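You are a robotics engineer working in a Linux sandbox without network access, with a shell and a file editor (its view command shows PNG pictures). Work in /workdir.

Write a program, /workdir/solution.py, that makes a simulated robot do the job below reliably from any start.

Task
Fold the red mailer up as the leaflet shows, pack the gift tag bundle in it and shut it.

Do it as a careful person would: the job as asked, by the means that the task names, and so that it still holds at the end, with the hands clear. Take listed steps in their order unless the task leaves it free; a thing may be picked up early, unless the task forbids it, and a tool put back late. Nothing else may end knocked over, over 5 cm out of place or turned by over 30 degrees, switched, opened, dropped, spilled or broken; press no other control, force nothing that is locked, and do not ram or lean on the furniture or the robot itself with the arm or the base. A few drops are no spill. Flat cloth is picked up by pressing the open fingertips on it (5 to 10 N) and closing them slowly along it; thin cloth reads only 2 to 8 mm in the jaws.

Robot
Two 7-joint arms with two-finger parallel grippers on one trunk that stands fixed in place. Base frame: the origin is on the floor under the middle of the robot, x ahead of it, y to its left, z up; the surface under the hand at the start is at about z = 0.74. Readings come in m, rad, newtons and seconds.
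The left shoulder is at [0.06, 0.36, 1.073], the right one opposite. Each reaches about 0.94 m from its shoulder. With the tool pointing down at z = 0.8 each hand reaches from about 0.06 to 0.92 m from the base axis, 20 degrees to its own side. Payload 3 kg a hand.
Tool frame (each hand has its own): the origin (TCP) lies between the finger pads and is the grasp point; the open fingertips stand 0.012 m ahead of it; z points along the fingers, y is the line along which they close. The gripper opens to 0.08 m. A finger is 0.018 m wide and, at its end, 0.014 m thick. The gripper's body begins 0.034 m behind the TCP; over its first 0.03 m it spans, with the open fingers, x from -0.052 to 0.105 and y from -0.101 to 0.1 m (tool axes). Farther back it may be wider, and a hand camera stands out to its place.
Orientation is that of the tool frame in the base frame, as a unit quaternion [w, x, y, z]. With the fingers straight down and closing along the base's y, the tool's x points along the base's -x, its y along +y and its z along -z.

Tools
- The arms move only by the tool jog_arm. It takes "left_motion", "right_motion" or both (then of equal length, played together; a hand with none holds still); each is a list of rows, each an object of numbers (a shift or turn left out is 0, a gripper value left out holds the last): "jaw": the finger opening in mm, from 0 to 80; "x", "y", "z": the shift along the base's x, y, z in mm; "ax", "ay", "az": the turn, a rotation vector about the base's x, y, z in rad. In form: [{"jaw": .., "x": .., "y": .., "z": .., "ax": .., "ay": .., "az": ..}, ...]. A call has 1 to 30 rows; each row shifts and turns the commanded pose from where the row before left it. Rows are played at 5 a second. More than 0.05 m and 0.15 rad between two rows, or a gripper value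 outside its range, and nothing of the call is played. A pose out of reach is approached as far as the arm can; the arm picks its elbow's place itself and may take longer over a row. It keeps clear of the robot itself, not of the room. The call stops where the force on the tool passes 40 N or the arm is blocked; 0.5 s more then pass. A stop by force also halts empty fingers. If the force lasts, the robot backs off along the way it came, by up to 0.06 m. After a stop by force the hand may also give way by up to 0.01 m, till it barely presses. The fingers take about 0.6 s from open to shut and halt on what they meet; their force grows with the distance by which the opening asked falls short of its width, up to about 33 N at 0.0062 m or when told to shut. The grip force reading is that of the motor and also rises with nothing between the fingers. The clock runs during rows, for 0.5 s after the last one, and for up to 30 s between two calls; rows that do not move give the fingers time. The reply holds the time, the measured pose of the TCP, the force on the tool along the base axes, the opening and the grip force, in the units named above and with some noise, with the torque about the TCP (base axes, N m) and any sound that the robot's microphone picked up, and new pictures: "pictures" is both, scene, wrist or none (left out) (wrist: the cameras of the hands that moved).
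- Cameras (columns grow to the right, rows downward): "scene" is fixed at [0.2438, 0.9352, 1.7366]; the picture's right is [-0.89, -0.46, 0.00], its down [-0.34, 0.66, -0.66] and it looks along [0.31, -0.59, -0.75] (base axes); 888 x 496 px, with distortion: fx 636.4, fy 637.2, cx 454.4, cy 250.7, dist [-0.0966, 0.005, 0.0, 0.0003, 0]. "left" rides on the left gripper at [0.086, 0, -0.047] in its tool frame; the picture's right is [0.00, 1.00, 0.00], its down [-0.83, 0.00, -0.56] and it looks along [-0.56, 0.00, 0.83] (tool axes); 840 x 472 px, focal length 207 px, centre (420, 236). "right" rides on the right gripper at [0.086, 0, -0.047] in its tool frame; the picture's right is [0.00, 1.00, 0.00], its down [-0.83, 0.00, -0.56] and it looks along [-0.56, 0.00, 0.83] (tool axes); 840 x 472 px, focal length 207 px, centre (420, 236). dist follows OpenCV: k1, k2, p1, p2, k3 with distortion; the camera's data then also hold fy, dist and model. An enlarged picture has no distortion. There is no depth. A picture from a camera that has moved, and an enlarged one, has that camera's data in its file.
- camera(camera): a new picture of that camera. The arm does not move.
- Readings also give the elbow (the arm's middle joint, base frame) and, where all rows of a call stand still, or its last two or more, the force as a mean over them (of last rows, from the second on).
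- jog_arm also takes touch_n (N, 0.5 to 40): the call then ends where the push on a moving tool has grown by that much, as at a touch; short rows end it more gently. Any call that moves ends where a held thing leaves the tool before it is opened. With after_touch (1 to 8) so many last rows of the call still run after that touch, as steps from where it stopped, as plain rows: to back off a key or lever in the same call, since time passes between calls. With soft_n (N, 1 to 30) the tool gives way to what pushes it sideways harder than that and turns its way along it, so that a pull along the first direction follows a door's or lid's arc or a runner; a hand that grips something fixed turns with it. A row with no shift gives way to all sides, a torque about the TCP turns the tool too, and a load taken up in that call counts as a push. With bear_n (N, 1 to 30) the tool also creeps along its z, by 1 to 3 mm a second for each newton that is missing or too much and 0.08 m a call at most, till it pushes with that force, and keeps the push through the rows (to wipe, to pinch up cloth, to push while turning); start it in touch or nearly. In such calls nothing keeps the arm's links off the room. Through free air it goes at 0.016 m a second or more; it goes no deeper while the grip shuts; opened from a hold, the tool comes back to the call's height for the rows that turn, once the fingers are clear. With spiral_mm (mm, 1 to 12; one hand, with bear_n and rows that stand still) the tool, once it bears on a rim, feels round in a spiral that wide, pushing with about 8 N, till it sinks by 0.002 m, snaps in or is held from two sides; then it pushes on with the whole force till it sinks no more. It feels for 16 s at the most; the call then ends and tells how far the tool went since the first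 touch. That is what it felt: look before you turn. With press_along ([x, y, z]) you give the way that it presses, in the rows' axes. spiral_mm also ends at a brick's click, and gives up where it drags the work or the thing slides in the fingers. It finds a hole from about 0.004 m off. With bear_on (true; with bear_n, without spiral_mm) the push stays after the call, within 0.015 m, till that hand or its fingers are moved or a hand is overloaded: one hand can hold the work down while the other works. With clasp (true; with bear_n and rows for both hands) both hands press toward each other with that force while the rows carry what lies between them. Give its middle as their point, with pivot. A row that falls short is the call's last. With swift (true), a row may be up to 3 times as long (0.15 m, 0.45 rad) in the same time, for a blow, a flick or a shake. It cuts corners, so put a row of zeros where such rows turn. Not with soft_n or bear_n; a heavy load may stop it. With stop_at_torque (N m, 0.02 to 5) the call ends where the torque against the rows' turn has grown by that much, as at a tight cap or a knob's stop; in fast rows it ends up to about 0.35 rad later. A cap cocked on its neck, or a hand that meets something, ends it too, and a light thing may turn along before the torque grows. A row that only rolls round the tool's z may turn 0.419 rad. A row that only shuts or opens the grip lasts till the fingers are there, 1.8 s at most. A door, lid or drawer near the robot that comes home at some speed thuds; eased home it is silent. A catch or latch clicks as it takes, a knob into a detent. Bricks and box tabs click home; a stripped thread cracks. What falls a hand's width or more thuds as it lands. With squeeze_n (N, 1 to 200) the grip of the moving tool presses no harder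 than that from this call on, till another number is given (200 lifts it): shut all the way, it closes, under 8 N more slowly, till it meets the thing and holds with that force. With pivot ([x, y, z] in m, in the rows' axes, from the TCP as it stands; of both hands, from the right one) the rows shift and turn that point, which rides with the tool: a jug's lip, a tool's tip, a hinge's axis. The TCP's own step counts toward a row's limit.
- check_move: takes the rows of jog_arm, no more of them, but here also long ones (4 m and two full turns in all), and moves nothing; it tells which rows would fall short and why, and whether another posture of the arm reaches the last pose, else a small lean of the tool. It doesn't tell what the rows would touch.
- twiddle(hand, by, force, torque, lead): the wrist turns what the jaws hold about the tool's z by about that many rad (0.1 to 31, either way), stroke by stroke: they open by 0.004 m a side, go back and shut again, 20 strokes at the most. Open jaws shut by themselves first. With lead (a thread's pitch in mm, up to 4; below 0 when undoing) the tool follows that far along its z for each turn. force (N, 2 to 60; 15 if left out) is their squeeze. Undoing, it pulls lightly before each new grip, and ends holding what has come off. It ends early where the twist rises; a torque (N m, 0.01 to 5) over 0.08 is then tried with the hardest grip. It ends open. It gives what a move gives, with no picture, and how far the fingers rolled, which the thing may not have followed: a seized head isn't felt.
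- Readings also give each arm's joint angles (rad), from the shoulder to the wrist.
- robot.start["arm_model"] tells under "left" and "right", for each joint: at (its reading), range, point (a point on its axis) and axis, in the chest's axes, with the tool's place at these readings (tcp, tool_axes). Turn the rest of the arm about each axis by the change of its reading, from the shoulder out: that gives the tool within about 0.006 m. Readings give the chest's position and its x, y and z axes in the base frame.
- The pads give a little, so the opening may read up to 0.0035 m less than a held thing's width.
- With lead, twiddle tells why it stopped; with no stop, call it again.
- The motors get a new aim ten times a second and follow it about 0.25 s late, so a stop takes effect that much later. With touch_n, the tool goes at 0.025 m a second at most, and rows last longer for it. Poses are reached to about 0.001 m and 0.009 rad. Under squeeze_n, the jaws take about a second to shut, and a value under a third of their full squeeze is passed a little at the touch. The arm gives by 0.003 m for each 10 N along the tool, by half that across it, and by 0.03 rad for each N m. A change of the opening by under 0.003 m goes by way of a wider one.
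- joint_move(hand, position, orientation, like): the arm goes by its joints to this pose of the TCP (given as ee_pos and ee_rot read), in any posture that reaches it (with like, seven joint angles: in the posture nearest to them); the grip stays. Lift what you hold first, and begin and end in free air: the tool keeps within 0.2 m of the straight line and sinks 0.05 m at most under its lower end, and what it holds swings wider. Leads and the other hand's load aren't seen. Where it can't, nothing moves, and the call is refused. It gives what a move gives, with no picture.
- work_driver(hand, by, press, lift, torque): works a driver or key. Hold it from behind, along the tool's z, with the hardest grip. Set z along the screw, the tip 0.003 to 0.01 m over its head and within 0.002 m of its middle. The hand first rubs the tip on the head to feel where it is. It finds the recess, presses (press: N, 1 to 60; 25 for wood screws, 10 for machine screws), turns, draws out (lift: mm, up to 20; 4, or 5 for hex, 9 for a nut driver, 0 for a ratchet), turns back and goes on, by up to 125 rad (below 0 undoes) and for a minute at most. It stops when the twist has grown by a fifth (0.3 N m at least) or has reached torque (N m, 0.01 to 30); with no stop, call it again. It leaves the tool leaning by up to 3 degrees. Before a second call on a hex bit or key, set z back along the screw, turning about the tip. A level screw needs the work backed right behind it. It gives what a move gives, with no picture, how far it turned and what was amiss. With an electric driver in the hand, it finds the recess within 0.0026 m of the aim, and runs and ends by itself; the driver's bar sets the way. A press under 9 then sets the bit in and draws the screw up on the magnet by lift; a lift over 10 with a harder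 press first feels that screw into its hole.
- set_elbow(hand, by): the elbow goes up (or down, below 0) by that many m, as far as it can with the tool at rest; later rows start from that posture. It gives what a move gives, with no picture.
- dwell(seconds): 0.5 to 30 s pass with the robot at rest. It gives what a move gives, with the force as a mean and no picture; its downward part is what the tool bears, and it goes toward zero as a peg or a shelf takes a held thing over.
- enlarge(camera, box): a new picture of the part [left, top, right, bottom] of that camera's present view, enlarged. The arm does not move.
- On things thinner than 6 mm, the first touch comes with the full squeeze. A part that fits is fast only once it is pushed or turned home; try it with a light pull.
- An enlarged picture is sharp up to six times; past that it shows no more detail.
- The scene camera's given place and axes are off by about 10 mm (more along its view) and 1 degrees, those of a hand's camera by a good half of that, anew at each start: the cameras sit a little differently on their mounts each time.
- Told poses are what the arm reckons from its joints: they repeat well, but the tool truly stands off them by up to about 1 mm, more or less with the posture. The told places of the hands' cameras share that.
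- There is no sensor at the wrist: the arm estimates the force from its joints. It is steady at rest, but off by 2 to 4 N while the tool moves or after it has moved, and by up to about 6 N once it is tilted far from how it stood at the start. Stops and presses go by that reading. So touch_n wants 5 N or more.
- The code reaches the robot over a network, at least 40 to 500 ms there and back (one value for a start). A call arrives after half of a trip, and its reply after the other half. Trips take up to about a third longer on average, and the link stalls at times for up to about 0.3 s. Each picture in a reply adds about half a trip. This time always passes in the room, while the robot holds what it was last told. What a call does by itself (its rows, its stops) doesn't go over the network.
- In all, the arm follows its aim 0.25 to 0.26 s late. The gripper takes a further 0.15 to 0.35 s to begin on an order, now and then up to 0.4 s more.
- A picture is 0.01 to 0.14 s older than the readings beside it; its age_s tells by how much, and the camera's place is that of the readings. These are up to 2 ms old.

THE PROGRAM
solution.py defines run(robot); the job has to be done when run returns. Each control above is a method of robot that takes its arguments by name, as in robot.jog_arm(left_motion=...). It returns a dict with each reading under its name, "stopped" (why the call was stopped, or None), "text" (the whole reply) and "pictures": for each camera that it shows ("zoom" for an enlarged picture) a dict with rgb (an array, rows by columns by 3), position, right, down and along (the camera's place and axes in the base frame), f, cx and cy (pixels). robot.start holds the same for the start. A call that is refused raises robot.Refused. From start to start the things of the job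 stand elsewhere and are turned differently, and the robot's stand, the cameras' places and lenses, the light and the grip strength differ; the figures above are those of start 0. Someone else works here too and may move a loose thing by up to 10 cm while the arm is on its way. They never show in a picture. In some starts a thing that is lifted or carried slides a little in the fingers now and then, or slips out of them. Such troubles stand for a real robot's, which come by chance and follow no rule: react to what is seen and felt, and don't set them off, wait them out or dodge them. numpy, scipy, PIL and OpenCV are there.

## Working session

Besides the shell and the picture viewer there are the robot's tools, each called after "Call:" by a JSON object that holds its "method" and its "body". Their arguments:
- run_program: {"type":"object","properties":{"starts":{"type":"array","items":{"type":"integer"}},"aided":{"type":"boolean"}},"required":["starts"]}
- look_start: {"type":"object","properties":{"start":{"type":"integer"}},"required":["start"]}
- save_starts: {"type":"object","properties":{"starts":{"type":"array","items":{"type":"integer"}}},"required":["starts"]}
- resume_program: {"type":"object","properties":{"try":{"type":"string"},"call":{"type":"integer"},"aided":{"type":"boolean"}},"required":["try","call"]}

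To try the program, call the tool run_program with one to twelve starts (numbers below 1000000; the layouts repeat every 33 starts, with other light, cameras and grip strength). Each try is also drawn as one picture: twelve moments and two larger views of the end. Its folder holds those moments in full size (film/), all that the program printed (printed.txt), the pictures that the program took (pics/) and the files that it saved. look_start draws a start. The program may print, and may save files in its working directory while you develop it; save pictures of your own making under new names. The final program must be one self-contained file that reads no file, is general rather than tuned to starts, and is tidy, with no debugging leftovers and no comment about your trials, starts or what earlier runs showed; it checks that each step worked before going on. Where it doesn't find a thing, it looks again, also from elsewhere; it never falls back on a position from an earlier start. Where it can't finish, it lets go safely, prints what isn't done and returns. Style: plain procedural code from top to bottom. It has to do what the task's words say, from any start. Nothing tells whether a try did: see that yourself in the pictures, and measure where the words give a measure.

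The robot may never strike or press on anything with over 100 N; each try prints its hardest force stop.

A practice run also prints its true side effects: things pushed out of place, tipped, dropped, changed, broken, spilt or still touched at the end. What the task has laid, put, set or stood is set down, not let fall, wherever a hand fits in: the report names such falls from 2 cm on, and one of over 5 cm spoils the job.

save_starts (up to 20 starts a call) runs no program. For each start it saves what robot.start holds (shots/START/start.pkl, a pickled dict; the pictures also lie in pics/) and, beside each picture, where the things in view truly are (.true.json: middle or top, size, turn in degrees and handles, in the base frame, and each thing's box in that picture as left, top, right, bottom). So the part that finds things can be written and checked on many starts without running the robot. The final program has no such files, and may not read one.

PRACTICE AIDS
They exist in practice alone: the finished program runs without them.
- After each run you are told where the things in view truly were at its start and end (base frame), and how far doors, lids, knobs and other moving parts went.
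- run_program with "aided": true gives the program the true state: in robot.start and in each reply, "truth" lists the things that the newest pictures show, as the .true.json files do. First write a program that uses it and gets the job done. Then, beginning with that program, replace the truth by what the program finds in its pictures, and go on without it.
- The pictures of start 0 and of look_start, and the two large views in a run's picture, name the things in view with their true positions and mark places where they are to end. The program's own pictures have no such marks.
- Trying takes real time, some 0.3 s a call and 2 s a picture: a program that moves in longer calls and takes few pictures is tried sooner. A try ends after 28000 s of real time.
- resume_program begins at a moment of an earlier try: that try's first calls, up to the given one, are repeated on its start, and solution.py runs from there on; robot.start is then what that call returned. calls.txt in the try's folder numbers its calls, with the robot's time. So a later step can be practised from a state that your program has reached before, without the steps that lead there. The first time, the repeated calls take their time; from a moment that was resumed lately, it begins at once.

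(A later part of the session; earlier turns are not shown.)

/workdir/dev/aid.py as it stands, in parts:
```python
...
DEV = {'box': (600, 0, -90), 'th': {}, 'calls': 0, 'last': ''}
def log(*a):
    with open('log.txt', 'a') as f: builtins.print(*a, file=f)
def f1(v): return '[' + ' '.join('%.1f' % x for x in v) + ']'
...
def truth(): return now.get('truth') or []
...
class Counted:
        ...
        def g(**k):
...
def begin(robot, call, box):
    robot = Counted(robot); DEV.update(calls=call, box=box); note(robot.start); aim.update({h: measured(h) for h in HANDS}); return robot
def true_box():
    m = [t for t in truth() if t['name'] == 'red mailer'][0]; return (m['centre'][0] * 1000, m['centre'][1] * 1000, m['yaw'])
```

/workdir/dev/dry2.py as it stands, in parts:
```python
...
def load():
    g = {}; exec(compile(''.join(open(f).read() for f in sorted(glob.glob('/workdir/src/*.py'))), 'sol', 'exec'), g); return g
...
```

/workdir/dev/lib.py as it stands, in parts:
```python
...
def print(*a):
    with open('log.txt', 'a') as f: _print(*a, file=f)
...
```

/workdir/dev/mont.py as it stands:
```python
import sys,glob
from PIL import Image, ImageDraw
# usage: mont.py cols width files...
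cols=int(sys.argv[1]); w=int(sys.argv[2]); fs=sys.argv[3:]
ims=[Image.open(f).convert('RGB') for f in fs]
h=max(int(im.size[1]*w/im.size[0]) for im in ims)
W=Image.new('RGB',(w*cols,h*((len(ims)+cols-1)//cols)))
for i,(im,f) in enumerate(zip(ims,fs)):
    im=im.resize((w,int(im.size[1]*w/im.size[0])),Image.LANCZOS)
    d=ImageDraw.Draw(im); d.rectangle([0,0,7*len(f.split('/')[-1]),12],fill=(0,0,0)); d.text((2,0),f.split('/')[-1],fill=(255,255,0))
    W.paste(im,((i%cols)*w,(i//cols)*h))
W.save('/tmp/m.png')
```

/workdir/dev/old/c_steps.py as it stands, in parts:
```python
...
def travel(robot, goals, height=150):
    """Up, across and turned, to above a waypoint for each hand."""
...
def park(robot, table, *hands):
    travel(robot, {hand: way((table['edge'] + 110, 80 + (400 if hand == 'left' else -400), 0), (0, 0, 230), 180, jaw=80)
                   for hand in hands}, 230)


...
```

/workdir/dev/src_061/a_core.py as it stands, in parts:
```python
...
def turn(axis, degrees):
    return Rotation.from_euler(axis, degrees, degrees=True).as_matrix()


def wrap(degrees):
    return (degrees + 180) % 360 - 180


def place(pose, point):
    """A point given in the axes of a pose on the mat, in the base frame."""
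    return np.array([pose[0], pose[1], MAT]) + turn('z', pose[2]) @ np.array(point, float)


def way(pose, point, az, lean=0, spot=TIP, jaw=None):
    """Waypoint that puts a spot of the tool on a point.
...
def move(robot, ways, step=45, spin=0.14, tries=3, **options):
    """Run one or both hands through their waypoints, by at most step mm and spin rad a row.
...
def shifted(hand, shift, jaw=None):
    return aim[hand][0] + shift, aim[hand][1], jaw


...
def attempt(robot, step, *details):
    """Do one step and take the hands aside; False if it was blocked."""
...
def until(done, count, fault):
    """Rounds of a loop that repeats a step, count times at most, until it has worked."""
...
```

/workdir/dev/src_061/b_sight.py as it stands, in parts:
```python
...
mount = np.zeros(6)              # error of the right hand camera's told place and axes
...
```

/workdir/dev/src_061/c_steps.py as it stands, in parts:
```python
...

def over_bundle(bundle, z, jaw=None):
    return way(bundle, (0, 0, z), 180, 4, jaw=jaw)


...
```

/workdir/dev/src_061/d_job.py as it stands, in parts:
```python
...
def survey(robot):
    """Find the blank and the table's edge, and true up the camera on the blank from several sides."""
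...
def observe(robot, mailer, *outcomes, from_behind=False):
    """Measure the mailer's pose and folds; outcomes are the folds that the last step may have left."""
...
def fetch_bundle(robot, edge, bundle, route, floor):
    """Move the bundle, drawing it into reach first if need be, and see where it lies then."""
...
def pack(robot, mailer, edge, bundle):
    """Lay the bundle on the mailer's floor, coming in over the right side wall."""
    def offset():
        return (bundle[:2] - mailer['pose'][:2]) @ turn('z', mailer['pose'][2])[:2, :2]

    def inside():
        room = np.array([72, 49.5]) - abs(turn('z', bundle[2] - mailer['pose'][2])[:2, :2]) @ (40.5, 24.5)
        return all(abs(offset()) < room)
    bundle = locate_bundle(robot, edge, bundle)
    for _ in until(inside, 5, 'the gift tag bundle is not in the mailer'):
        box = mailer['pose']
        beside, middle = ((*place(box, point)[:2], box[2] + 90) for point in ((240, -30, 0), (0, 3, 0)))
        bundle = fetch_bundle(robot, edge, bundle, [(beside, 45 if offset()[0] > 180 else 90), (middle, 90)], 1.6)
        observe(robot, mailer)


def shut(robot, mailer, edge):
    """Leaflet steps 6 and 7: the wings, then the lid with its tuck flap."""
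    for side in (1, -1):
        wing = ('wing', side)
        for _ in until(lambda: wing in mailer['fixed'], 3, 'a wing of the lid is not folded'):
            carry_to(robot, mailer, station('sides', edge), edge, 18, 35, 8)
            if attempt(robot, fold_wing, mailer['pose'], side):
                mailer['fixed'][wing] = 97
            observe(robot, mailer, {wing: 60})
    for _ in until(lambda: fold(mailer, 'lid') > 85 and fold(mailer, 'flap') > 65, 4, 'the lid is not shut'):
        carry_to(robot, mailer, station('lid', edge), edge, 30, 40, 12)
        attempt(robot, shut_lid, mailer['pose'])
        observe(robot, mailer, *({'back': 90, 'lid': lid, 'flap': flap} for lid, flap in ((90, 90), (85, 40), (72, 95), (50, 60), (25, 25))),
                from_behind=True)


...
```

```bash
cd /workdir; python - <<'EOF'
import re
p='src/c_steps.py'; s=open(p).read()
s=s.replace('''def over_bundle(bundle, z, jaw=None):''','''def draw_bundle_off(robot, box, u, v):
    """Draw the bundle off the right side wall, inward or outward, with one fingertip on its top."""
    def at(u, z):
        return way(box, (u, v, z), -90, 4, (0, 47, 12), 80)
    start, shift = (max(u + 8, 122), 80) if u > 86 else (min(u, 54), -32)
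    travel(robot, {'right': at(start, 0)}, 120)
    move(robot, {'right': [at(start, 65)]}, step=25)
    with contextlib.suppress(Blocked):
        move(robot, {'right': [at(start, 18)]}, step=3, touch_n=6)
    move(robot, {'right': [shifted('right', turn('z', box[2]) @ (shift, 0, 0))]}, step=3, bear_n=7)


def over_bundle(bundle, z, jaw=None):''')
open(p,'w').write(s)
p='src/d_job.py'; s=open(p).read()
old=s[s.index("    for _ in until(inside, 5,"):s.index("def shut(robot")]
new='''    for _ in until(inside, 7, 'the gift tag bundle is not in the mailer'):
        box = mailer['pose']
        u, v = offset()
        if 28 < u < 170 and abs(v) < 90:
            attempt(robot, draw_bundle_off, box, u, v)
            bundle = locate_bundle(robot, edge, bundle)
        else:
            beside, middle = ((*place(box, point)[:2], box[2] + 90) for point in ((240, -30, 0), (0, 3, 0)))
            bundle = fetch_bundle(robot, edge, bundle, [(beside, 45 if u > 170 else 90), (middle, 90)], 1.6)
        observe(robot, mailer)


'''
s=s.replace(old,new); open(p,'w').write(s)
EOF
cat > dev/x7.py <<'EOF'
def tb():
    t = [t for t in truth() if t['name'] == 'gift tag bundle']; m = [t for t in truth() if t['name'] == 'red mailer']
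    if not t or not m: return log('* truth missing', len(t), len(m))
    b = true_box(); log('* TRUE bundle uvz', f1(turn('z', b[2]).T @ (np.array(t[0]['centre']) * 1000 - place(b, (0, 0, 0)))), 'yaw %.0f tilt %.0f' % (wrap(2 * (t[0]['yaw'] - b[2] - 90)) / 2, t[0].get('tilt', -1)), 'box', f1(b))
_locate = locate_bundle
def locate_bundle(*a):
    try: return _locate(*a)
    finally: tb()
def drop(robot, mailer, edge, u, speed=40):
    b = locate_bundle(robot, edge, mailer['pose']); box = mailer['pose']
    travel(robot, {'right': over_bundle(b, 0, 80)}, 120)
    move(robot, {'right': [over_bundle(b, 34)]}, step=25); move(robot, {'right': [over_bundle(b, 10)]}, step=5, touch_n=12)
    move(robot, {'right': [over_bundle(b, 10, 55)] * 2 + [over_bundle(b, 10, 0)] * 2}, squeeze_n=20)
    P = lambda u: (*place(box, (u, -30 + 33 * (240 - u) / 240, 0))[:2], box[2] + 90)
    travel(robot, {'right': over_bundle(P(u), 0)}, 90)
    move(robot, {'right': [shifted('right', 0, 70)] * 3}, squeeze_n=200); log('* DROPPED at', u); park(robot, 'right')
def run(robot):
    box = (640, 23, -90); robot = begin(robot, 249, box); edge = 400.6; mount[:] = 5.89, -2.77, -1.75, 0.078, 0.016, -1.156
    fixed = dict.fromkeys([(n, s) for n in ('outer', 'ridge', 'inner', 'front ear', 'back ear') for s in (1, -1)] + ['front'], 90)
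    mailer = dict(pose=box, folds={'back': 85, 'lid': 5, 'flap': 0, **fixed}, fixed=fixed); DEV['edge'] = edge
    try:
        pack(robot, mailer, edge, np.array([edge + 60, -245, 0.])); log('* PACKED')
        for u in DROPS:
            drop(robot, mailer, edge, u); observe(robot, mailer)
            pack(robot, mailer, edge, np.array(mailer['pose'])); log('* PACKED')
    except Unfinished as e: print(e)
DROPS = (53,)
EOF
python dev/build.py x=x7.py
```

```text
(no output)
```

Call:
{"method": "resume_program", "body": {"try": "061_start55", "call": 249, "aided": true}}

```text
start 55: the program ran to its end; ended at 759 s after 97 calls; force stops 0; side effects: tag bundle was dropped, not set down; gift tag bundle was let fall 7 cm into its place; picture: runs/063_start55/film.png
truly, at the start (base frame, m): red mailer middle [0.586, 0.066, 0.741], turned 68.0 degrees; gift tag bundle middle [0.73, -0.16, 0.751], turned -162.0 degrees; red mailer inside top [0.583, 0.068, 0.742], turned 68.0 degrees; red mailer left inner wall middle [0.524, -0.087, 0.741], turned to 0.0 degrees (shut 90.0, open 0.0); red mailer left wall top middle [0.534, -0.062, 0.741], turned to 0.0 degrees (shut 90.0, open 0.0); red mailer right back ear middle [0.555, 0.194, 0.741], turned to 0.0 degrees (shut 90.0, open 0.0); red mailer right inner wall middle [0.648, 0.219, 0.741], turned to 0.0 degrees (shut 90.0, open 0.0); red mailer right lid wing middle [0.476, 0.215, 0.741], turned to 0.0 degrees (shut 90.0, open 0.0); red mailer left outer wall middle [0.545, -0.036, 0.741], turned to -0.0 degrees (shut 90.0, open 0.0); red mailer right wall top middle [0.638, 0.195, 0.741], turned to 0.0 degrees (shut 90.0, open 0.0); red mailer right outer wall middle [0.628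, 0.169, 0.741], turned to -0.0 degrees (shut 90.0, open 0.0); red mailer left front ear middle [0.618, -0.061, 0.741], turned to -0.0 degrees (shut 90.0, open 0.0); red mailer left back ear middle [0.475, -0.003, 0.741], turned to 0.0 degrees (shut 90.0, open 0.0); red mailer back wall middle [0.513, 0.096, 0.741], turned to -0.0 degrees (shut 90.0, open 0.0); red mailer right front ear middle [0.698, 0.136, 0.741], turned to -0.0 degrees (shut 90.0, open 0.0); red mailer lid middle [0.442, 0.125, 0.741], turned to -0.0 degrees (shut 90.0, open 0.0)
truly, at the end (base frame, m): red mailer middle [0.651, 0.052, 0.741], turned -92.0 degrees; gift tag bundle middle [0.641, 0.007, 0.753], turned 179.0 degrees; red mailer inside top [0.655, 0.052, 0.742], turned -92.0 degrees; reindeer hind leg middle [0.602, -0.54, 0.754], turned -90.0 degrees; red mailer right lid wing middle [0.717, -0.046, 0.844], turned to -0.0 degrees (shut 90.0, open 0.0); brush tree middle [0.612, 0.785, 0.78], turned -90.0 degrees; brush tree middle [0.697, 0.775, 0.78], turned -90.0 degrees; red mailer right wall top middle [0.647, -0.031, 0.791], turned to 88.1 degrees (shut 90.0, open 0.0); red mailer right outer wall middle [0.647, -0.033, 0.766], turned to 89.5 degrees (shut 90.0, open 0.0); lamp post middle [0.517, 0.805, 0.778], turned -90.0 degrees; red mailer right inner wall middle [0.647, -0.029, 0.767], turned to 92.1 degrees (shut 90.0, open 0.0); ribbed rest middle [0.602, -0.625, 0.746], turned 0.0 degrees; red mailer tuck flap middle [0.736, 0.049, 0.914], turned to 0.5 degrees (shut 90.0, open 0.0); red mailer left lid wing middle [0.724, 0.146, 0.844], turned to 0.1 degrees (shut 90.0, open 0.0); red mailer lid middle [0.72, 0.05, 0.842], turned to -7.2 degrees (shut 90.0, open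 0.0); red mailer left wall top middle [0.654, 0.136, 0.791], turned to 88.0 degrees (shut 90.0, open 0.0)
truly, parts that move: red mailer left inner wall turns from 90 (shut) to 0 (open) degrees: 0 at the start, 0 to 91.2 on the way, 91.2 at the end; red mailer left wall top turns from 90 (shut) to 0 (open) degrees: 0 at the start, 0 to 88 on the way, 88 at the end; red mailer right back ear turns from 90 (shut) to 0 (open) degrees: 0 at the start, 0 to 89.4 on the way, 89.4 at the end; red mailer right inner wall turns from 90 (shut) to 0 (open) degrees: 0 at the start, 0 to 92.2 on the way, 92.1 at the end; red mailer right lid wing turns from 90 (shut) to 0 (open) degrees: 0 at the start, 0 to 0 on the way, -0 at the end; red mailer left outer wall turns from 90 (shut) to 0 (open) degrees: -0 at the start, -0 to 89.4 on the way, 89.4 at the end; red mailer right wall top turns from 90 (shut) to 0 (open) degrees: 0 at the start, 0 to 88.2 on the way, 88.1 at the end; red mailer right outer wall turns from 90 (shut) to 0 (open) degrees: -0 at the start, -0 to 89.5 on the way, 89.5 at the end
```

```bash
cd /workdir; grep -v "back_out\|set_bundle" $(ls -d runs/*_start55 | tail -1)/log.txt | sed 's/| bwa.*\[/[/; s/| [bfl].*=[-0-9]*//' | cut -c1-170
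```

```text
* bundle #251 [457.0 -243.0 0.0] true [455 -244 751 0]
* TRUE bundle uvz [261.5 -191.2 11.0] yaw -2 tilt 0 box [637.0 24.0 -88.0]
* bundle #253 [460.0 -243.0 0.0] true [455 -244 751 0]
  move_bundle:7 #254 t=585 R[266.7 -180.7 34.0] f[-0 0 -1] [-1 -3 1] y2 t0
  move_bundle:8 #255 t=587 R[266.0 -180.7 9.4] f[-2 2 -1] [-1 -3 1] y2 t0
  move_bundle:9 #256 t=590 R[265.9 -180.7 9.5] f[-3 2 -1] w48.6 [-1 -3 1] y2 t0
  move_bundle:17 #261 t=598 R[-0.3 2.6 21.9] f[-2 1 -1] w48.6 [-1 -3 1] y2 t0
  move_bundle:20 #264 t=603 R[1.0 3.1 110.2] f[-1 1 -3] [-1 -3 1] y2 t0
* bundle #269 [644.0 25.0 0.0] true [639 24 753 1]
* TRUE bundle uvz [0.1 2.0 13.0] yaw -1 tilt 0 box [637.0 24.0 -88.0]
* seen #276 t=625 [655.4 25.5 -91.2] sh0.68 err[1.9 -18.4 3.2] back=86 lid=2 flap=7 
* bundle #278 [642.0 23.0 0.0] true [639 24 753 1]
  move_bundle:7 #279 t=631 R[2.8 -13.4 34.3] f[0 1 -0] [2 -18 1] y3 t0
  move_bundle:8 #280 t=633 R[2.9 -13.8 8.9] f[1 -1 -1] [2 -18 1] y3 t0
  move_bundle:9 #281 t=636 R[2.9 -13.9 8.8] f[-0 1 -0] w48.6 [2 -18 1] y3 t0
  move_bundle:17 #285 t=642 R[0.1 3.1 21.8] f[2 1 -2] w48.6 [-1 -12 1] y0 t0
  move_bundle:20 #288 t=647 R[-0.1 1.9 110.0] f[0 -1 -3] [-1 -11 1] y0 t0
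* bundle #293 [660.0 26.0 0.0] true [656 26 753 -1]
* TRUE bundle uvz [0.8 12.0 13.0] yaw 0 tilt 0 box [644.0 27.0 -91.0]
* seen #298 t=664 [645.0 27.2 -90.0] sh0.90 err[0.2 -1.0 -1.0] back=87 lid=-9 flap=3 
* bundle #300 [662.0 25.0 0.0] true [656 26 753 -1]
  move_bundle:7 #301 t=669 R[0.0 16.7 34.5] f[-1 1 -1] [0 -1 1] y-1 t0
  move_bundle:8 #302 t=671 R[0.5 16.4 9.7] f[-2 1 -0] [0 -1 3] y-0 t2
  move_bundle:9 #303 t=673 R[0.7 16.3 9.8] f[-1 1 -1] w48.6 [0 2 1] y-0 t0
  move_bundle:17 #307 t=682 R[1.2 2.6 22.2] f[-1 -1 -1] w48.6 [0 2 1] y-0 t0
  move_bundle:20 #310 t=687 R[1.1 1.9 110.2] f[-0 0 -1] [0 2 1] y-0 t0
* bundle #315 [647.0 28.0 0.0] true [644 27 753 0]
* TRUE bundle uvz [-0.0 -3.0 13.0] yaw 0 tilt 0 box [647.0 27.0 -90.0]
* seen #318 t=702 [648.1 27.5 -89.8] sh0.89 err[0.5 -1.1 -0.2] back=87 lid=-10 flap=3 
* PACKED
* bundle #320 [649.0 26.0 0.0] true [644 27 753 0]
* TRUE bundle uvz [-0.0 -3.0 13.0] yaw 0 tilt 0 box [647.0 27.0 -90.0]
  drop:3 #322 t=709 R[2.1 0.7 33.6] f[-1 1 -1] [0 -1 1] y-0 t0
  drop:3 #323 t=711 R[1.2 0.6 9.0] f[1 -2 -1] [0 -1 1] y-0 t0
  drop:4 #324 t=714 R[1.3 0.5 8.8] f[0 -2 -1] w48.6 [0 -1 1] y-0 t0
  drop:7 #327 t=718 R[52.9 -4.3 77.4] f[-1 0 -2] [0 -1 1] y-0 t0
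* DROPPED at 53
* seen #333 t=731 [648.1 27.5 -89.8] sh0.93 err[0.5 -1.1 -0.2] back=87 lid=-9 flap=2 
* bundle #335 [645.0 -26.0 0.0] true [640 -25 753 1]
* TRUE bundle uvz [52.0 -7.0 13.0] yaw 1 tilt 0 box [647.0 27.0 -90.0]
  draw_bundle_off:6 #337 t=738 R[99.8 -3.6 65.6] f[-0 1 -1] [0 -1 1] y-0 t0
  draw_bundle_off:8 #338 t=742 R[99.3 -3.9 24.4] f[1 -0 -1] [0 -1 1] y-0 t0
* STOPPED stopped in row 16 (right hand): the force on the tool changed by as much as was asked; the [-0.26 0.19 -0.03 2.09 0.00 0.86 -1.07] [0.41 0.73 0.05 1.83 -0.12 0.
  draw_bundle_off:9 #339 t=745 R[67.5 -1.3 23.7] f[4 -0 9] [-25 3 1] y-2 t0
* bundle #343 [647.0 8.0 0.0] true [641 7 753 -1]
* TRUE bundle uvz [45.3 -8.4 13.0] yaw 1 tilt 0 box [651.0 52.0 -92.0]
* seen #346 t=759 [651.9 53.4 -91.7] sh0.97 err[1.5 -0.9 -0.3] back=87 lid=-10 flap=3 
* PACKED
```

```bash
cd /workdir; python - <<'EOF'
import re, glob, numpy as np
rows=[]
for f in sorted(glob.glob('runs/059*/log.txt')+glob.glob('runs/060*/log.txt')):
    for l in open(f):
        m=re.match(r'\* seen #(\d+) t=\d+ \[.*?\] sh([\d.]+) err\[(.*?)\]',l)
        if m: rows.append((f[5:16],int(m[1]),float(m[2]),*map(float,m[3].split()),l.strip()[l.index('err'):][:200]))
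sh=np.array([r[2] for r in rows]); e=np.array([r[3:6] for r in rows]); d=np.hypot(e[:,0],e[:,1])
print(len(rows))
for lo,hi in ((.6,.7),(.7,.75),(.75,.8),(.8,.85),(.85,.9),(.9,1.01)):
    k=(sh>=lo)&(sh<hi)
    if k.any(): print(lo,hi,k.sum(),'err mean %.1f max %.1f yaw max %.1f'%(d[k].mean(),d[k].max(),abs(e[k,2]).max()))
for r,x in zip(rows,d):
    if x>3.5 or r[2]<0.8: print(r[0],r[1],r[2],r[6][:190])
EOF
```

```text
316
0.6 0.7 7 err mean 2.2 max 4.0 yaw max 1.0
0.7 0.75 32 err mean 1.6 max 4.5 yaw max 1.0
0.75 0.8 27 err mean 1.3 max 2.5 yaw max 1.1
0.8 0.85 37 err mean 1.7 max 9.6 yaw max 1.0
0.85 0.9 75 err mean 1.5 max 3.0 yaw max 1.4
0.9 1.01 138 err mean 1.5 max 3.9 yaw max 1.7
059_start11 110 0.74 err[0.1 -0.8 -0.4] front=83 back=88 lid=-15 flap=2 | bwa=87 l=-12 rbe=-11
059_start11 121 0.7 err[2.0 -0.1 0.2] front=90 back=86 lid=-17 flap=5 | l=-12 rbe=-11 rfe=-33
059_start11 137 0.76 err[1.9 -0.1 0.2] front=91 back=83 lid=-17 flap=5 fe+=70 be+=78 | l=-12 rbe=79 rfe=82
059_start11 305 0.82 err[0.1 -9.6 -0.3] back=92 lid=-9 flap=9 | fwa=90 lfe=90 lwat=89 rfe=90 riwa=90 rlwi=99 rowa=89 rwat=89
059_start13 115 0.74 err[-0.0 1.6 0.4] front=82 back=89 lid=-17 flap=2 | bwa=87 l=-14 rbe=-12 rfe=-34
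059_start13 126 0.72 err[-1.1 -0.7 0.1] front=90 back=86 lid=-18 flap=4 | bwa=83 fwa=90 l=-14 rbe=-12 rfe=-34
059_start13 142 0.79 err[-0.0 -0.8 0.2] front=91 back=85 lid=-20 flap=5 fe+=71 be+=72 | bwa=82 fwa=90 l=-14 rbe=75 rfe=82
059_start13 194 0.69 err[0.5 -1.2 0.5] back=89 lid=-18 flap=-25 fe+=72 be+=72 | bwa=84 fwa=90 l=-3 rbe=75 rfe=82 tf=1
059_start18 132 0.75 err[-0.8 1.3 -0.5] front=84 back=88 lid=-17 flap=2 | l=-14 lfe=-34 rbe=-11
059_start18 142 0.76 err[-0.6 -1.0 -0.5] front=91 back=85 lid=-20 flap=5 | l=-14 rbe=-11 rfe=-34
059_start25 139 0.73 err[-0.5 -0.8 0.4] front=82 back=89 lid=-16 flap=3 | bwa=87 l=-13 rbe=-12 rfe=-29
059_start25 150 0.73 err[1.6 0.3 0.3] front=89 back=85 lid=-17 flap=-13 | l=-13 rbe=-12 rfe=-29
059_start25 166 0.79 err[0.8 0.0 0.7] front=90 back=83 lid=-16 flap=-3 fe+=71 be+=71 | l=-13 rbe=76 rfe=83
059_start25 218 0.72 err[1.9 -0.6 1.0] back=90 lid=-23 flap=-21 fe+=72 be+=70 | l=-1 rbe=76 rfe=83
059_start25 296 0.75 err[0.0 -1.5 -0.4] back=90 lid=-22 flap=-23 | rbe=89 rfe=90 riwa=90 rlwi=100 rowa=90 rwat=90
059_start25 319 0.72 err[0.7 -0.7 0.6] back=91 lid=-25 flap=-23 | rbe=90 rfe=90 riwa=90 rlwi=100 rowa=89 rwat=89
059_start26 122 0.73 err[-1.1 -2.1 -0.6] front=83 back=89 lid=-15 flap=2 | bwa=86 l=-12 rbe=-10 rfe=-35 tf=-1
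059_start26 133 0.71 err[2.3 0.0 -0.3] front=92 back=86 lid=-17 flap=4 | l=-12 rbe=-10 rfe=-35 tf=-1
059_start26 149 0.78 err[1.3 0.3 -0.6] front=92 back=84 lid=-16 flap=4 fe+=70 be+=72 | l=-11 rbe=76 rfe=82 tf=-1
059_start32 144 0.74 err[1.3 1.7 0.5] front=83 back=87 lid=-15 flap=2 | fwa=82 l=-13 lfe=-28 rbe=-8
059_start32 154 0.75 err[-1.3 -0.3 -0.2] front=91 back=85 lid=-18 flap=5 | l=-13 rbe=-8 rfe=-29
059_start32 170 0.72 err[-0.9 0.0 0.3] front=91 back=83 lid=-17 flap=5 fe+=70 be+=70 | l=-13 rbe=78 rfe=82
059_start8/ 105 0.76 err[1.5 0.0 -0.6] front=87 back=85 lid=-14 flap=2 | bwa=84 l=-13 lfe=-21 rbe=-6
059_start8/ 116 0.7 err[-0.5 1.3 -0.7] front=87 back=84 lid=-17 flap=5 | rbe=-6 rfe=-21
059_start8/ 132 0.74 err[-0.8 1.9 -0.8] front=88 back=80 lid=-16 flap=6 fe+=70 be+=74 | rbe=75 rfe=83
060_start34 92 0.76 err[-1.1 1.3 1.1] front=83 back=88 lid=-15 flap=2 | bwa=87 l=-13 rbe=-11
060_start34 103 0.74 err[-0.1 -1.2 0.8] front=92 back=86 lid=-17 flap=5 | l=-13 rbe=-11 rfe=-34
060_start34 119 0.72 err[-1.3 -1.5 0.4] front=93 back=85 lid=-17 flap=-15 fe+=70 be+=74 | l=-12 rbe=76 rfe=82
060_start34 169 0.62 err[1.8 -2.9 1.0] back=92 lid=-27 flap=-24 fe+=72 be+=73 | l=-2 rbe=76 rfe=82
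060_start34 199 0.73 err[-0.6 -4.5 0.4] back=99 lid=-57 flap=-22 | l=-3 rbe=89 rfe=90 riwa=92 rowa=90 rwat=88
060_start34 221 0.73 err[-1.8 -3.6 0.4] back=98 lid=-56 flap=-21 | l=-3 rbe=89 rfe=90 riwa=92 rowa=90 rwat=88
060_start34 245 0.68 err[-0.5 -3.9 1.0] back=103 lid=-59 flap=-21 | rbe=89 rfe=90 riwa=92 rlwi=100 rowa=90 rwat=88
060_start34 268 0.66 err[-0.4 -4.0 0.8] back=101 lid=-38 flap=-21 | rbe=90 rfe=90 riwa=92 rlwi=99 rowa=89 rwat=88
060_start39 135 0.71 err[1.3 0.9 0.8] front=85 back=87 lid=-16 flap=2 | bwa=86 l=-13 rbe=-9
060_start39 146 0.71 err[0.0 -1.0 0.9] front=91 back=86 lid=-18 flap=5 | l=-13 rbe=-9 rfe=-34
060_start39 162 0.76 err[2.2 1.2 0.9] front=92 back=85 lid=-19 flap=5 fe+=70 be+=55 | l=-13 rbe=75 rfe=83
060_start39 248 0.91 err[-0.7 -3.8 1.1] back=88 lid=-8 flap=3 | l=-4 rbe=89 rfe=90 riwa=91 rowa=90 rwat=90
060_start40 107 0.75 err[0.2 0.9 0.1] front=83 back=88 lid=-14 flap=2 | bwa=86 fwa=83 l=-12 lfe=-33 rbe=-10
060_start40 117 0.76 err[-0.2 -0.9 -0.3] front=91 back=85 lid=-17 flap=5 | l=-12 rbe=-10 rfe=-33
060_start40 131 0.71 err[-1.0 -0.2 -0.5] front=90 back=83 lid=-17 flap=5 fe+=70 | l=-12 rbe=-10 rfe=-33
060_start42 126 0.74 err[0.1 -0.4 0.4] front=82 back=89 lid=-16 flap=1 | bwa=87 l=-13 rbe=-12
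060_start42 137 0.66 err[0.6 -0.2 -0.1] front=91 back=85 lid=-17 flap=5 | rbe=-12 rfe=-34
060_start42 153 0.71 err[0.6 -0.1 -0.5] front=91 back=84 lid=-17 flap=5 fe+=71 be+=77 | rbe=77 rfe=81
060_start43 128 0.76 err[0.4 0.2 0.8] front=88 back=87 lid=-16 flap=2 | bwa=85 l=-13 rbe=-9
060_start43 139 0.76 err[-0.6 0.5 0.7] front=91 back=87 lid=-19 flap=5 | fwa=90 l=-13 rbe=-9 rfe=-33
060_start43 235 0.77 err[0.6 -0.6 0.9] back=88 lid=-6 flap=5 fe+=71 be+=74 | fwa=90 l=-2 rbe=77 rfe=68 riwa=1 rlwi=-1 rowa=3 rwat=1
060_start45 97 0.78 err[-0.7 0.5 -0.3] front=90 back=88 lid=-16 flap=2 | bwa=86 l=-14 rbe=-9
060_start45 108 0.72 err[0.1 -1.1 -0.2] front=90 back=86 lid=-18 flap=4 | l=-14 rbe=-9 rfe=-33
060_start45 124 0.74 err[0.4 -0.9 -0.5] front=91 back=84 lid=-20 flap=6 fe+=71 be+=70 | l=-14 rbe=79 rfe=82
060_start47 92 0.75 err[-0.9 0.1 -0.4] front=83 back=88 lid=-16 flap=2 | bwa=86 l=-14 rbe=-11
060_start47 103 0.71 err[1.8 -0.7 -0.1] front=91 back=84 lid=-19 flap=5 | rbe=-11 rfe=-35
060_start47 119 0.78 err[1.7 -0.6 -0.4] front=91 back=84 lid=-18 flap=5 fe+=70 be+=68 | l=-14 rbe=77 rfe=82
060_start47 205 0.75 err[-0.1 -2.0 0.2] back=86 lid=-7 flap=-32 | l=-4 rbe=89 rfe=90 riwa=91 rowa=90 rwat=89
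060_start49 90 0.72 err[0.4 0.6 0.2] front=82 back=89 lid=-16 flap=2 | bwa=87 l=-14 lfe=-29 rbe=-11
060_start49 100 0.72 err[0.8 0.4 0.4] front=90 back=86 lid=-19 flap=5 | rbe=-11 rfe=-29
060_start50 110 0.73 err[-0.3 -0.5 0.3] front=84 back=88 lid=-16 flap=3 | bwa=86 l=-13 rbe=-11
060_start50 120 0.67 err[1.0 1.0 -0.2] front=91 back=86 lid=-18 flap=5 | rbe=-10 rfe=-34
060_start50 136 0.71 err[2.0 1.2 0.0] front=91 back=84 lid=-18 flap=6 fe+=70 be+=79 | rbe=79 rfe=83
060_start52 126 0.75 err[-0.2 -0.3 -0.5] front=89 back=89 lid=-17 flap=2 | bwa=87 l=-14 rbe=-12 tf=-1
060_start52 137 0.67 err[-0.2 -0.3 0.1] front=90 back=87 lid=-18 flap=4 | l=-14 rbe=-12 rfe=-34 tf=-1
060_start52 153 0.78 err[-0.1 -0.0 -0.1] front=91 back=83 lid=-17 flap=4 fe+=70 be+=61 | l=-14 rbe=79 rfe=83
060_start53 111 0.75 err[-0.6 -1.5 0.4] front=82 back=89 lid=-14 flap=1 | bwa=87 l=-12 rbe=-11 tf=-1
060_start53 122 0.7 err[3.1 -0.3 0.1] front=91 back=84 lid=-15 flap=3 | l=-12 rbe=-11 rfe=-32 tf=-1
060_start53 138 0.79 err[2.1 0.4 0.6] front=91 back=83 lid=-14 flap=3 fe+=70 be+=70 | l=-11 rbe=78 rfe=82 tf=-1
060_start54 127 0.77 err[0.5 1.6 -0.6] front=85 back=87 lid=-15 flap=2 | bwa=86 l=-14 rbe=-9
060_start54 137 0.72 err[-0.5 -0.6 -0.4] front=90 back=85 lid=-18 flap=5 | l=-14 rbe=-9 rfe=-30
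060_start54 153 0.77 err[-0.6 0.8 0.1] front=91 back=82 lid=-18 flap=5 fe+=71 be+=70 | l=-14 rbe=76 rfe=81
060_start54 280 0.78 err[-1.6 -1.1 -1.0] back=87 lid=-2 flap=2 | l=1 rbe=89 rfe=90 riwa=90 rlwi=100 rowa=89 rwat=89 tf=1
```

```bash
cd /workdir; nproc; cat > dev/obs_set.py <<'EOF'
"""Collect (pictures, previous state, result, truth) of every observation of the aided runs."""
import re, glob, pickle, numpy as np
out = []
def rot(d): d = np.radians(d); return np.array([[np.cos(d), -np.sin(d)], [np.sin(d), np.cos(d)]])
for d in sorted(glob.glob('runs/059*') + glob.glob('runs/060*')):
    cams = [int(l.split()[0]) for l in open(d + '/calls.txt') if l.split()[-1] == 'camera']
    pics = [f for f in sorted(glob.glob(d + '/pics/*_right.png')) if '/000_' not in f]
    assert len(cams) == len(pics), d
    prev = None; last = 0
    for l in open(d + '/log.txt'):
        m = re.match(r'\* (seen|survey.*?|bundle) #(\d+)', l)
        if not m: continue
        n = int(m[2])
        if m[1] != 'bundle':
            st = pickle.load(open('%s/state_%d.pkl' % (d, n), 'rb'))
            e = re.search(r'err\[(.*?)\]', l)
            if m[1] == 'seen' and e:
                e = np.array(e[1].split(), float); p = st['mailer']['pose']
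                true = (*(np.array(p[:2]) + rot(p[2]) @ e[:2]), p[2] + e[2])
                out.append(dict(run=d, call=n, pics=[f for c, f in zip(cams, pics) if last < c <= n], prev=prev, st=st, true=true, line=l.strip()))
            prev = st
        last = n
pickle.dump(out, open('dev/obs_set.pkl', 'wb')); print(len(out), np.bincount([len(o['pics']) for o in out]))
for o in out:
    if len(o['pics']) > 1 and o['st']['mailer']['folds'].get('lid', 0) < 60: print(o['run'], len(o['pics']), o['line'][:170])
EOF
python dev/obs_set.py; python dev/mont.py 2 700 $(python - <<'EOF'
import pickle
for o in pickle.load(open('/workdir/dev/obs_set.pkl','rb')):
    if (o['run'][5:],o['call']) in (('060_start34',199),('059_start11',305),('059_start25',296)): print(o['pics'][-1])
EOF
) $(ls runs/063_start55/pics/*_right.png | sed -n '5p')
```

```text
2
316 [  0 292  21   3]
runs/059_start11 3 * seen #305 t=645 [563.0 23.6 -0.7] sh0.82 err[0.1 -9.6 -0.3] back=92 lid=-9 flap=9 | fwa=90 lfe=90 lwat=89 rfe=90 riwa=90 rlwi=99 rowa=89 rwat=89
runs/059_start25 3 * seen #334 t=702 [514.7 13.7 -0.4] sh0.92 err[-0.7 1.3 0.4] back=80 lid=5 flap=2 | fwa=90 rfe=90 riwa=90 rlwi=100 rowa=89 rwat=89
runs/060_start34 3 * seen #283 t=610 [567.0 12.8 -0.6] sh0.90 err[-2.0 2.1 0.6] back=77 lid=8 flap=2 | fwa=90 lfe=90 rfe=90 riwa=92 rlwi=99 rowa=89 rwat=88
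runs/060_start42 2 * seen #59 t=108 [557.3 131.5 -50.6] sh1.00 err[0.8 0.2 -0.4]  |
```

View /tmp/m.png

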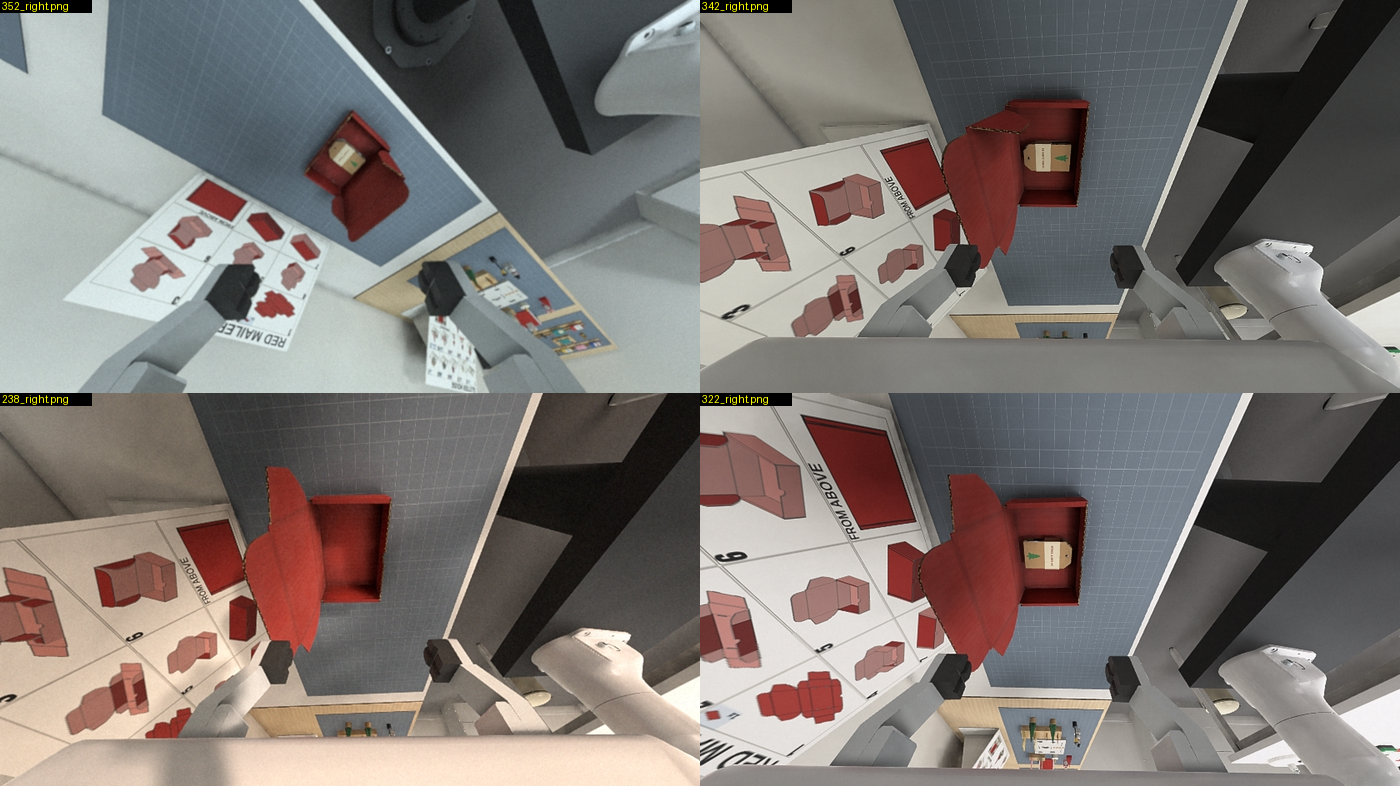

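```bash
cd /workdir; cat > dev/obs_eval.py <<'EOF'
import sys, json, pickle, runpy, numpy as np
from PIL import Image
S = runpy.run_path('dev/solution_061.py'); g = S['fit_mailer'].__globals__
def view(f):
    j = json.load(open(f[:-4] + '.json')); j['rgb'] = np.array(Image.open(f).convert('RGB')); return g['make_view'](j)
OPT = {'A': ([{'back': 85, 'lid': -8}], {'flap': 3}), 'B': ([{'back': 85, 'lid': -8, 'flap': 3}], {}), 'C': ([{'back': 85, 'lid': -14}, {'back': 87, 'lid': -3}], {'flap': 3}),
       'D': ([{'back': 85}], {'flap': 3, 'lid': -8})}
obs = [o for o in pickle.load(open('dev/obs_set.pkl', 'rb')) if o['prev']['mailer']['folds'].get('back', 0) > 68 and o['st']['mailer']['folds']['lid'] < 60]
for key in sys.argv[1:]:
    starts, fix = OPT[key]; res = []
    for o in obs:
        g['mount'][:] = o['st']['mount']; v = [view(o['pics'][0])]; m = o['st']['mailer']; pose = m['pose']; fits = []
        for s in starts:
            fixed = {**m['fixed'], **fix}; folds = {**m['folds'], **s, **fixed}
            rough = g['search_mailer'](v[0], folds, np.array(pose[:2]), pose[2] + 2.5 + np.arange(-18, 19, 6))
            fit = g['fit_mailer'](v, rough, folds, [n for n in folds if n not in fixed]); fits.append((g['mismatch'](v[0], *fit[:2]), *fit))
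        _, p, f, sh = min(fits, key=lambda x: x[0]); t = o['true']
        d = np.hypot(p[0] - t[0], p[1] - t[1]); res.append((d, abs(g['wrap'](p[2] - t[2])), sh))
        if d > 3.5 or sh < 0.68: print(key, o['run'][5:], o['call'], 'd %.1f yaw %.1f sh %.2f' % res[-1], {k: round(f[k]) for k in ('back', 'lid', 'flap')}, flush=True)
    r = np.array(res); print('==', key, len(r), 'err mean %.2f max %.1f; yaw max %.1f; share mean %.3f min %.2f' % (r[:, 0].mean(), r[:, 0].max(), r[:, 1].max(), r[:, 2].mean(), r[:, 2].min()), flush=True)
EOF
(OMP_NUM_THREADS=1 timeout 560 python dev/obs_eval.py A B > /tmp/e1.txt &  OMP_NUM_THREADS=1 timeout 560 python dev/obs_eval.py C D > /tmp/e2.txt; wait); cat /tmp/e1.txt /tmp/e2.txt
```

```text
A 059_start11 305 d 5.8 yaw 6.9 sh 0.25 {'back': 81, 'lid': 0, 'flap': 3}
A 059_start26 309 d 4.2 yaw 4.7 sh 0.36 {'back': 62, 'lid': 26, 'flap': 3}
A 059_start32 293 d 27.6 yaw 1.0 sh 0.47 {'back': 51, 'lid': 36, 'flap': 3}
A 059_start5 257 d 13.5 yaw 0.2 sh 0.64 {'back': 69, 'lid': 13, 'flap': 3}
A 059_start5 280 d 37.4 yaw 3.8 sh 0.31 {'back': 14, 'lid': 61, 'flap': 3}
A 059_start8 261 d 49.0 yaw 3.8 sh 0.33 {'back': 36, 'lid': 36, 'flap': 3}
A 059_start8 284 d 11.8 yaw 1.1 sh 0.61 {'back': 73, 'lid': 11, 'flap': 3}
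A 060_start34 199 d 4.5 yaw 0.1 sh 0.92 {'back': 89, 'lid': -7, 'flap': 3}
A 060_start34 221 d 4.1 yaw 0.1 sh 0.88 {'back': 89, 'lid': -7, 'flap': 3}
A 060_start34 245 d 4.1 yaw 0.8 sh 0.88 {'back': 88, 'lid': -3, 'flap': 3}
A 060_start34 268 d 4.3 yaw 0.8 sh 0.92 {'back': 86, 'lid': -2, 'flap': 3}
A 060_start39 248 d 3.8 yaw 1.1 sh 0.91 {'back': 88, 'lid': -8, 'flap': 3}
A 060_start39 294 d 74.7 yaw 10.1 sh 0.24 {'back': 12, 'lid': 43, 'flap': 3}
A 060_start39 317 d 1.2 yaw 2.2 sh 0.46 {'back': 136, 'lid': -209, 'flap': 3}
A 060_start40 270 d 6.4 yaw 1.2 sh 0.64 {'back': 76, 'lid': 8, 'flap': 3}
A 060_start42 137 d 0.6 yaw 0.1 sh 0.65 {'back': 84, 'lid': -16, 'flap': 3}
A 060_start42 279 d 15.8 yaw 0.8 sh 0.58 {'back': 66, 'lid': 17, 'flap': 3}
A 060_start49 279 d 1.9 yaw 2.4 sh 0.35 {'back': 68, 'lid': 19, 'flap': 3}
A 060_start49 290 d 1.4 yaw 0.1 sh 0.66 {'back': 56, 'lid': 35, 'flap': 3}
A 060_start50 120 d 1.4 yaw 0.2 sh 0.66 {'back': 85, 'lid': -17, 'flap': 3}
A 060_start50 264 d 1.5 yaw 0.5 sh 0.64 {'back': 96, 'lid': -63, 'flap': 3}
A 060_start50 287 d 5.2 yaw 5.0 sh 0.32 {'back': 75, 'lid': 14, 'flap': 3}
A 060_start52 280 d 7.5 yaw 1.1 sh 0.63 {'back': 74, 'lid': 10, 'flap': 3}
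A 060_start54 280 d 8.4 yaw 1.7 sh 0.57 {'back': 74, 'lid': 11, 'flap': 3}
== A 183 err mean 2.90 max 74.7; yaw max 10.1; share mean 0.821 min 0.24
B 059_start11 121 d 2.0 yaw 0.2 sh 0.67 {'back': 86, 'lid': -17, 'flap': -41}
B 059_start11 305 d 29.0 yaw 20.2 sh 0.19 {'back': 81, 'lid': -4, 'flap': -1}
B 059_start18 281 d 20.2 yaw 0.4 sh 0.50 {'back': 58, 'lid': 27, 'flap': -10}
B 059_start32 293 d 44.4 yaw 5.5 sh 0.37 {'back': 37, 'lid': 48, 'flap': -17}
B 059_start5 257 d 36.9 yaw 4.7 sh 0.44 {'back': 50, 'lid': 35, 'flap': -51}
B 059_start5 280 d 32.6 yaw 4.4 sh 0.40 {'back': 45, 'lid': 44, 'flap': -54}
B 059_start8 261 d 68.6 yaw 8.0 sh 0.28 {'back': 22, 'lid': 40, 'flap': 3}
B 060_start34 199 d 4.4 yaw 0.1 sh 0.91 {'back': 89, 'lid': -7, 'flap': 2}
B 060_start34 221 d 4.1 yaw 0.1 sh 0.89 {'back': 88, 'lid': -6, 'flap': 2}
B 060_start34 245 d 4.1 yaw 0.7 sh 0.88 {'back': 88, 'lid': -4, 'flap': 3}
B 060_start34 268 d 4.2 yaw 0.8 sh 0.84 {'back': 86, 'lid': -2, 'flap': -41}
B 060_start39 248 d 3.8 yaw 1.1 sh 0.91 {'back': 88, 'lid': -8, 'flap': 3}
B 060_start39 294 d 57.0 yaw 7.8 sh 0.27 {'back': 38, 'lid': -9, 'flap': 74}
B 060_start40 304 d 38.1 yaw 4.6 sh 0.43 {'back': 42, 'lid': 46, 'flap': -51}
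B 060_start42 137 d 0.6 yaw 0.1 sh 0.66 {'back': 85, 'lid': -17, 'flap': 5}
B 060_start42 153 d 0.6 yaw 0.5 sh 0.65 {'back': 84, 'lid': -17, 'flap': -44}
B 060_start42 313 d 1.4 yaw 0.2 sh 0.67 {'back': 58, 'lid': 35, 'flap': -7}
B 060_start43 311 d 11.1 yaw 0.1 sh 0.61 {'back': 71, 'lid': 13, 'flap': -1}
B 060_start49 256 d 19.1 yaw 0.0 sh 0.57 {'back': 62, 'lid': 24, 'flap': -9}
B 060_start49 290 d 11.2 yaw 8.3 sh 0.25 {'back': 81, 'lid': 0, 'flap': -1}
B 060_start50 120 d 1.4 yaw 0.2 sh 0.67 {'back': 86, 'lid': -18, 'flap': 5}
B 060_start50 264 d 49.5 yaw 5.1 sh 0.24 {'back': 50, 'lid': -7, 'flap': 3}
B 060_start50 287 d 14.4 yaw 15.0 sh 0.28 {'back': 93, 'lid': -14, 'flap': 15}
B 060_start50 298 d 6.2 yaw 5.6 sh 0.28 {'back': 67, 'lid': 33, 'flap': 12}
B 060_start52 137 d 0.4 yaw 0.1 sh 0.65 {'back': 87, 'lid': -18, 'flap': -48}
B 060_start52 280 d 34.9 yaw 4.5 sh 0.40 {'back': 49, 'lid': 35, 'flap': -39}
B 060_start52 303 d 1.3 yaw 0.5 sh 0.64 {'back': 66, 'lid': 24, 'flap': 2}
B 060_start54 280 d 34.1 yaw 0.3 sh 0.41 {'back': 40, 'lid': 47, 'flap': -28}
== B 183 err mean 4.21 max 68.6; yaw max 20.2; share mean 0.810 min 0.19
C 060_start34 199 d 4.5 yaw 0.1 sh 0.91 {'back': 89, 'lid': -7, 'flap': 3}
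C 060_start34 221 d 4.0 yaw 0.1 sh 0.88 {'back': 89, 'lid': -7, 'flap': 3}
C 060_start34 245 d 4.1 yaw 0.9 sh 0.66 {'back': 97, 'lid': -37, 'flap': 3}
C 060_start34 268 d 4.3 yaw 0.8 sh 0.93 {'back': 86, 'lid': -2, 'flap': 3}
C 060_start39 248 d 3.9 yaw 1.1 sh 0.91 {'back': 88, 'lid': -8, 'flap': 3}
C 060_start42 137 d 0.6 yaw 0.1 sh 0.66 {'back': 84, 'lid': -16, 'flap': 3}
C 060_start50 120 d 1.4 yaw 0.2 sh 0.68 {'back': 85, 'lid': -17, 'flap': 3}
== C 183 err mean 1.58 max 4.5; yaw max 1.7; share mean 0.865 min 0.66
D 059_start11 121 d 1.9 yaw 0.2 sh 0.64 {'back': 80, 'lid': -8, 'flap': 3}
D 059_start11 305 d 13.6 yaw 15.2 sh 0.28 {'back': 90, 'lid': -8, 'flap': 3}
D 059_start13 126 d 1.3 yaw 0.1 sh 0.64 {'back': 79, 'lid': -8, 'flap': 3}
D 059_start25 150 d 1.6 yaw 0.3 sh 0.65 {'back': 79, 'lid': -8, 'flap': 3}
D 059_start26 133 d 2.1 yaw 0.3 sh 0.61 {'back': 80, 'lid': -8, 'flap': 3}
D 059_start26 309 d 38.0 yaw 22.2 sh 0.16 {'back': 80, 'lid': -8, 'flap': 3}
D 059_start32 316 d 14.4 yaw 4.3 sh 0.40 {'back': 85, 'lid': -8, 'flap': 3}
D 059_start5 257 d 30.4 yaw 3.2 sh 0.36 {'back': 79, 'lid': -8, 'flap': 3}
D 059_start5 280 d 8.5 yaw 7.5 sh 0.25 {'back': 87, 'lid': -8, 'flap': 3}
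D 059_start5 291 d 36.5 yaw 12.0 sh 0.26 {'back': 78, 'lid': -8, 'flap': 3}
D 059_start8 116 d 1.5 yaw 0.7 sh 0.66 {'back': 78, 'lid': -8, 'flap': 3}
D 059_start8 261 d 65.8 yaw 13.9 sh 0.26 {'back': 66, 'lid': -8, 'flap': 3}
D 059_start8 284 d 64.1 yaw 11.7 sh 0.24 {'back': 62, 'lid': -8, 'flap': 3}
D 060_start34 103 d 1.1 yaw 0.8 sh 0.65 {'back': 80, 'lid': -8, 'flap': 3}
D 060_start34 169 d 3.5 yaw 1.1 sh 0.77 {'back': 89, 'lid': -8, 'flap': 3}
D 060_start34 199 d 4.7 yaw 0.1 sh 0.93 {'back': 90, 'lid': -8, 'flap': 3}
D 060_start34 221 d 4.3 yaw 0.0 sh 0.90 {'back': 90, 'lid': -8, 'flap': 3}
D 060_start34 245 d 4.6 yaw 1.2 sh 0.90 {'back': 91, 'lid': -8, 'flap': 3}
D 060_start34 268 d 4.4 yaw 1.1 sh 0.87 {'back': 90, 'lid': -8, 'flap': 3}
D 060_start39 146 d 0.9 yaw 0.9 sh 0.64 {'back': 79, 'lid': -8, 'flap': 3}
D 060_start39 248 d 3.9 yaw 1.1 sh 0.91 {'back': 89, 'lid': -8, 'flap': 3}
D 060_start39 294 d 70.4 yaw 16.2 sh 0.25 {'back': 61, 'lid': -8, 'flap': 3}
D 060_start40 131 d 1.2 yaw 0.5 sh 0.64 {'back': 77, 'lid': -8, 'flap': 3}
D 060_start42 137 d 0.6 yaw 0.1 sh 0.61 {'back': 79, 'lid': -8, 'flap': 3}
D 060_start42 153 d 0.6 yaw 0.5 sh 0.64 {'back': 79, 'lid': -8, 'flap': 3}
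D 060_start43 139 d 0.9 yaw 0.7 sh 0.67 {'back': 80, 'lid': -8, 'flap': 3}
D 060_start45 108 d 1.0 yaw 0.2 sh 0.67 {'back': 79, 'lid': -8, 'flap': 3}
D 060_start47 103 d 1.9 yaw 0.1 sh 0.63 {'back': 77, 'lid': -8, 'flap': 3}
D 060_start49 100 d 0.8 yaw 0.4 sh 0.61 {'back': 79, 'lid': -8, 'flap': 3}
D 060_start50 120 d 1.3 yaw 0.2 sh 0.58 {'back': 80, 'lid': -8, 'flap': 3}
D 060_start50 136 d 2.2 yaw 0.0 sh 0.64 {'back': 78, 'lid': -8, 'flap': 3}
D 060_start50 264 d 33.6 yaw 11.9 sh 0.24 {'back': 81, 'lid': -8, 'flap': 3}
D 060_start50 287 d 16.7 yaw 16.6 sh 0.23 {'back': 89, 'lid': -8, 'flap': 3}
D 060_start50 298 d 19.2 yaw 19.1 sh 0.23 {'back': 88, 'lid': -8, 'flap': 3}
D 060_start52 137 d 0.3 yaw 0.1 sh 0.62 {'back': 81, 'lid': -8, 'flap': 3}
D 060_start53 122 d 3.1 yaw 0.1 sh 0.66 {'back': 80, 'lid': -8, 'flap': 3}
D 060_start54 137 d 0.8 yaw 0.4 sh 0.66 {'back': 78, 'lid': -8, 'flap': 3}
== D 183 err mean 3.80 max 70.4; yaw max 22.2; share mean 0.780 min 0.16
```

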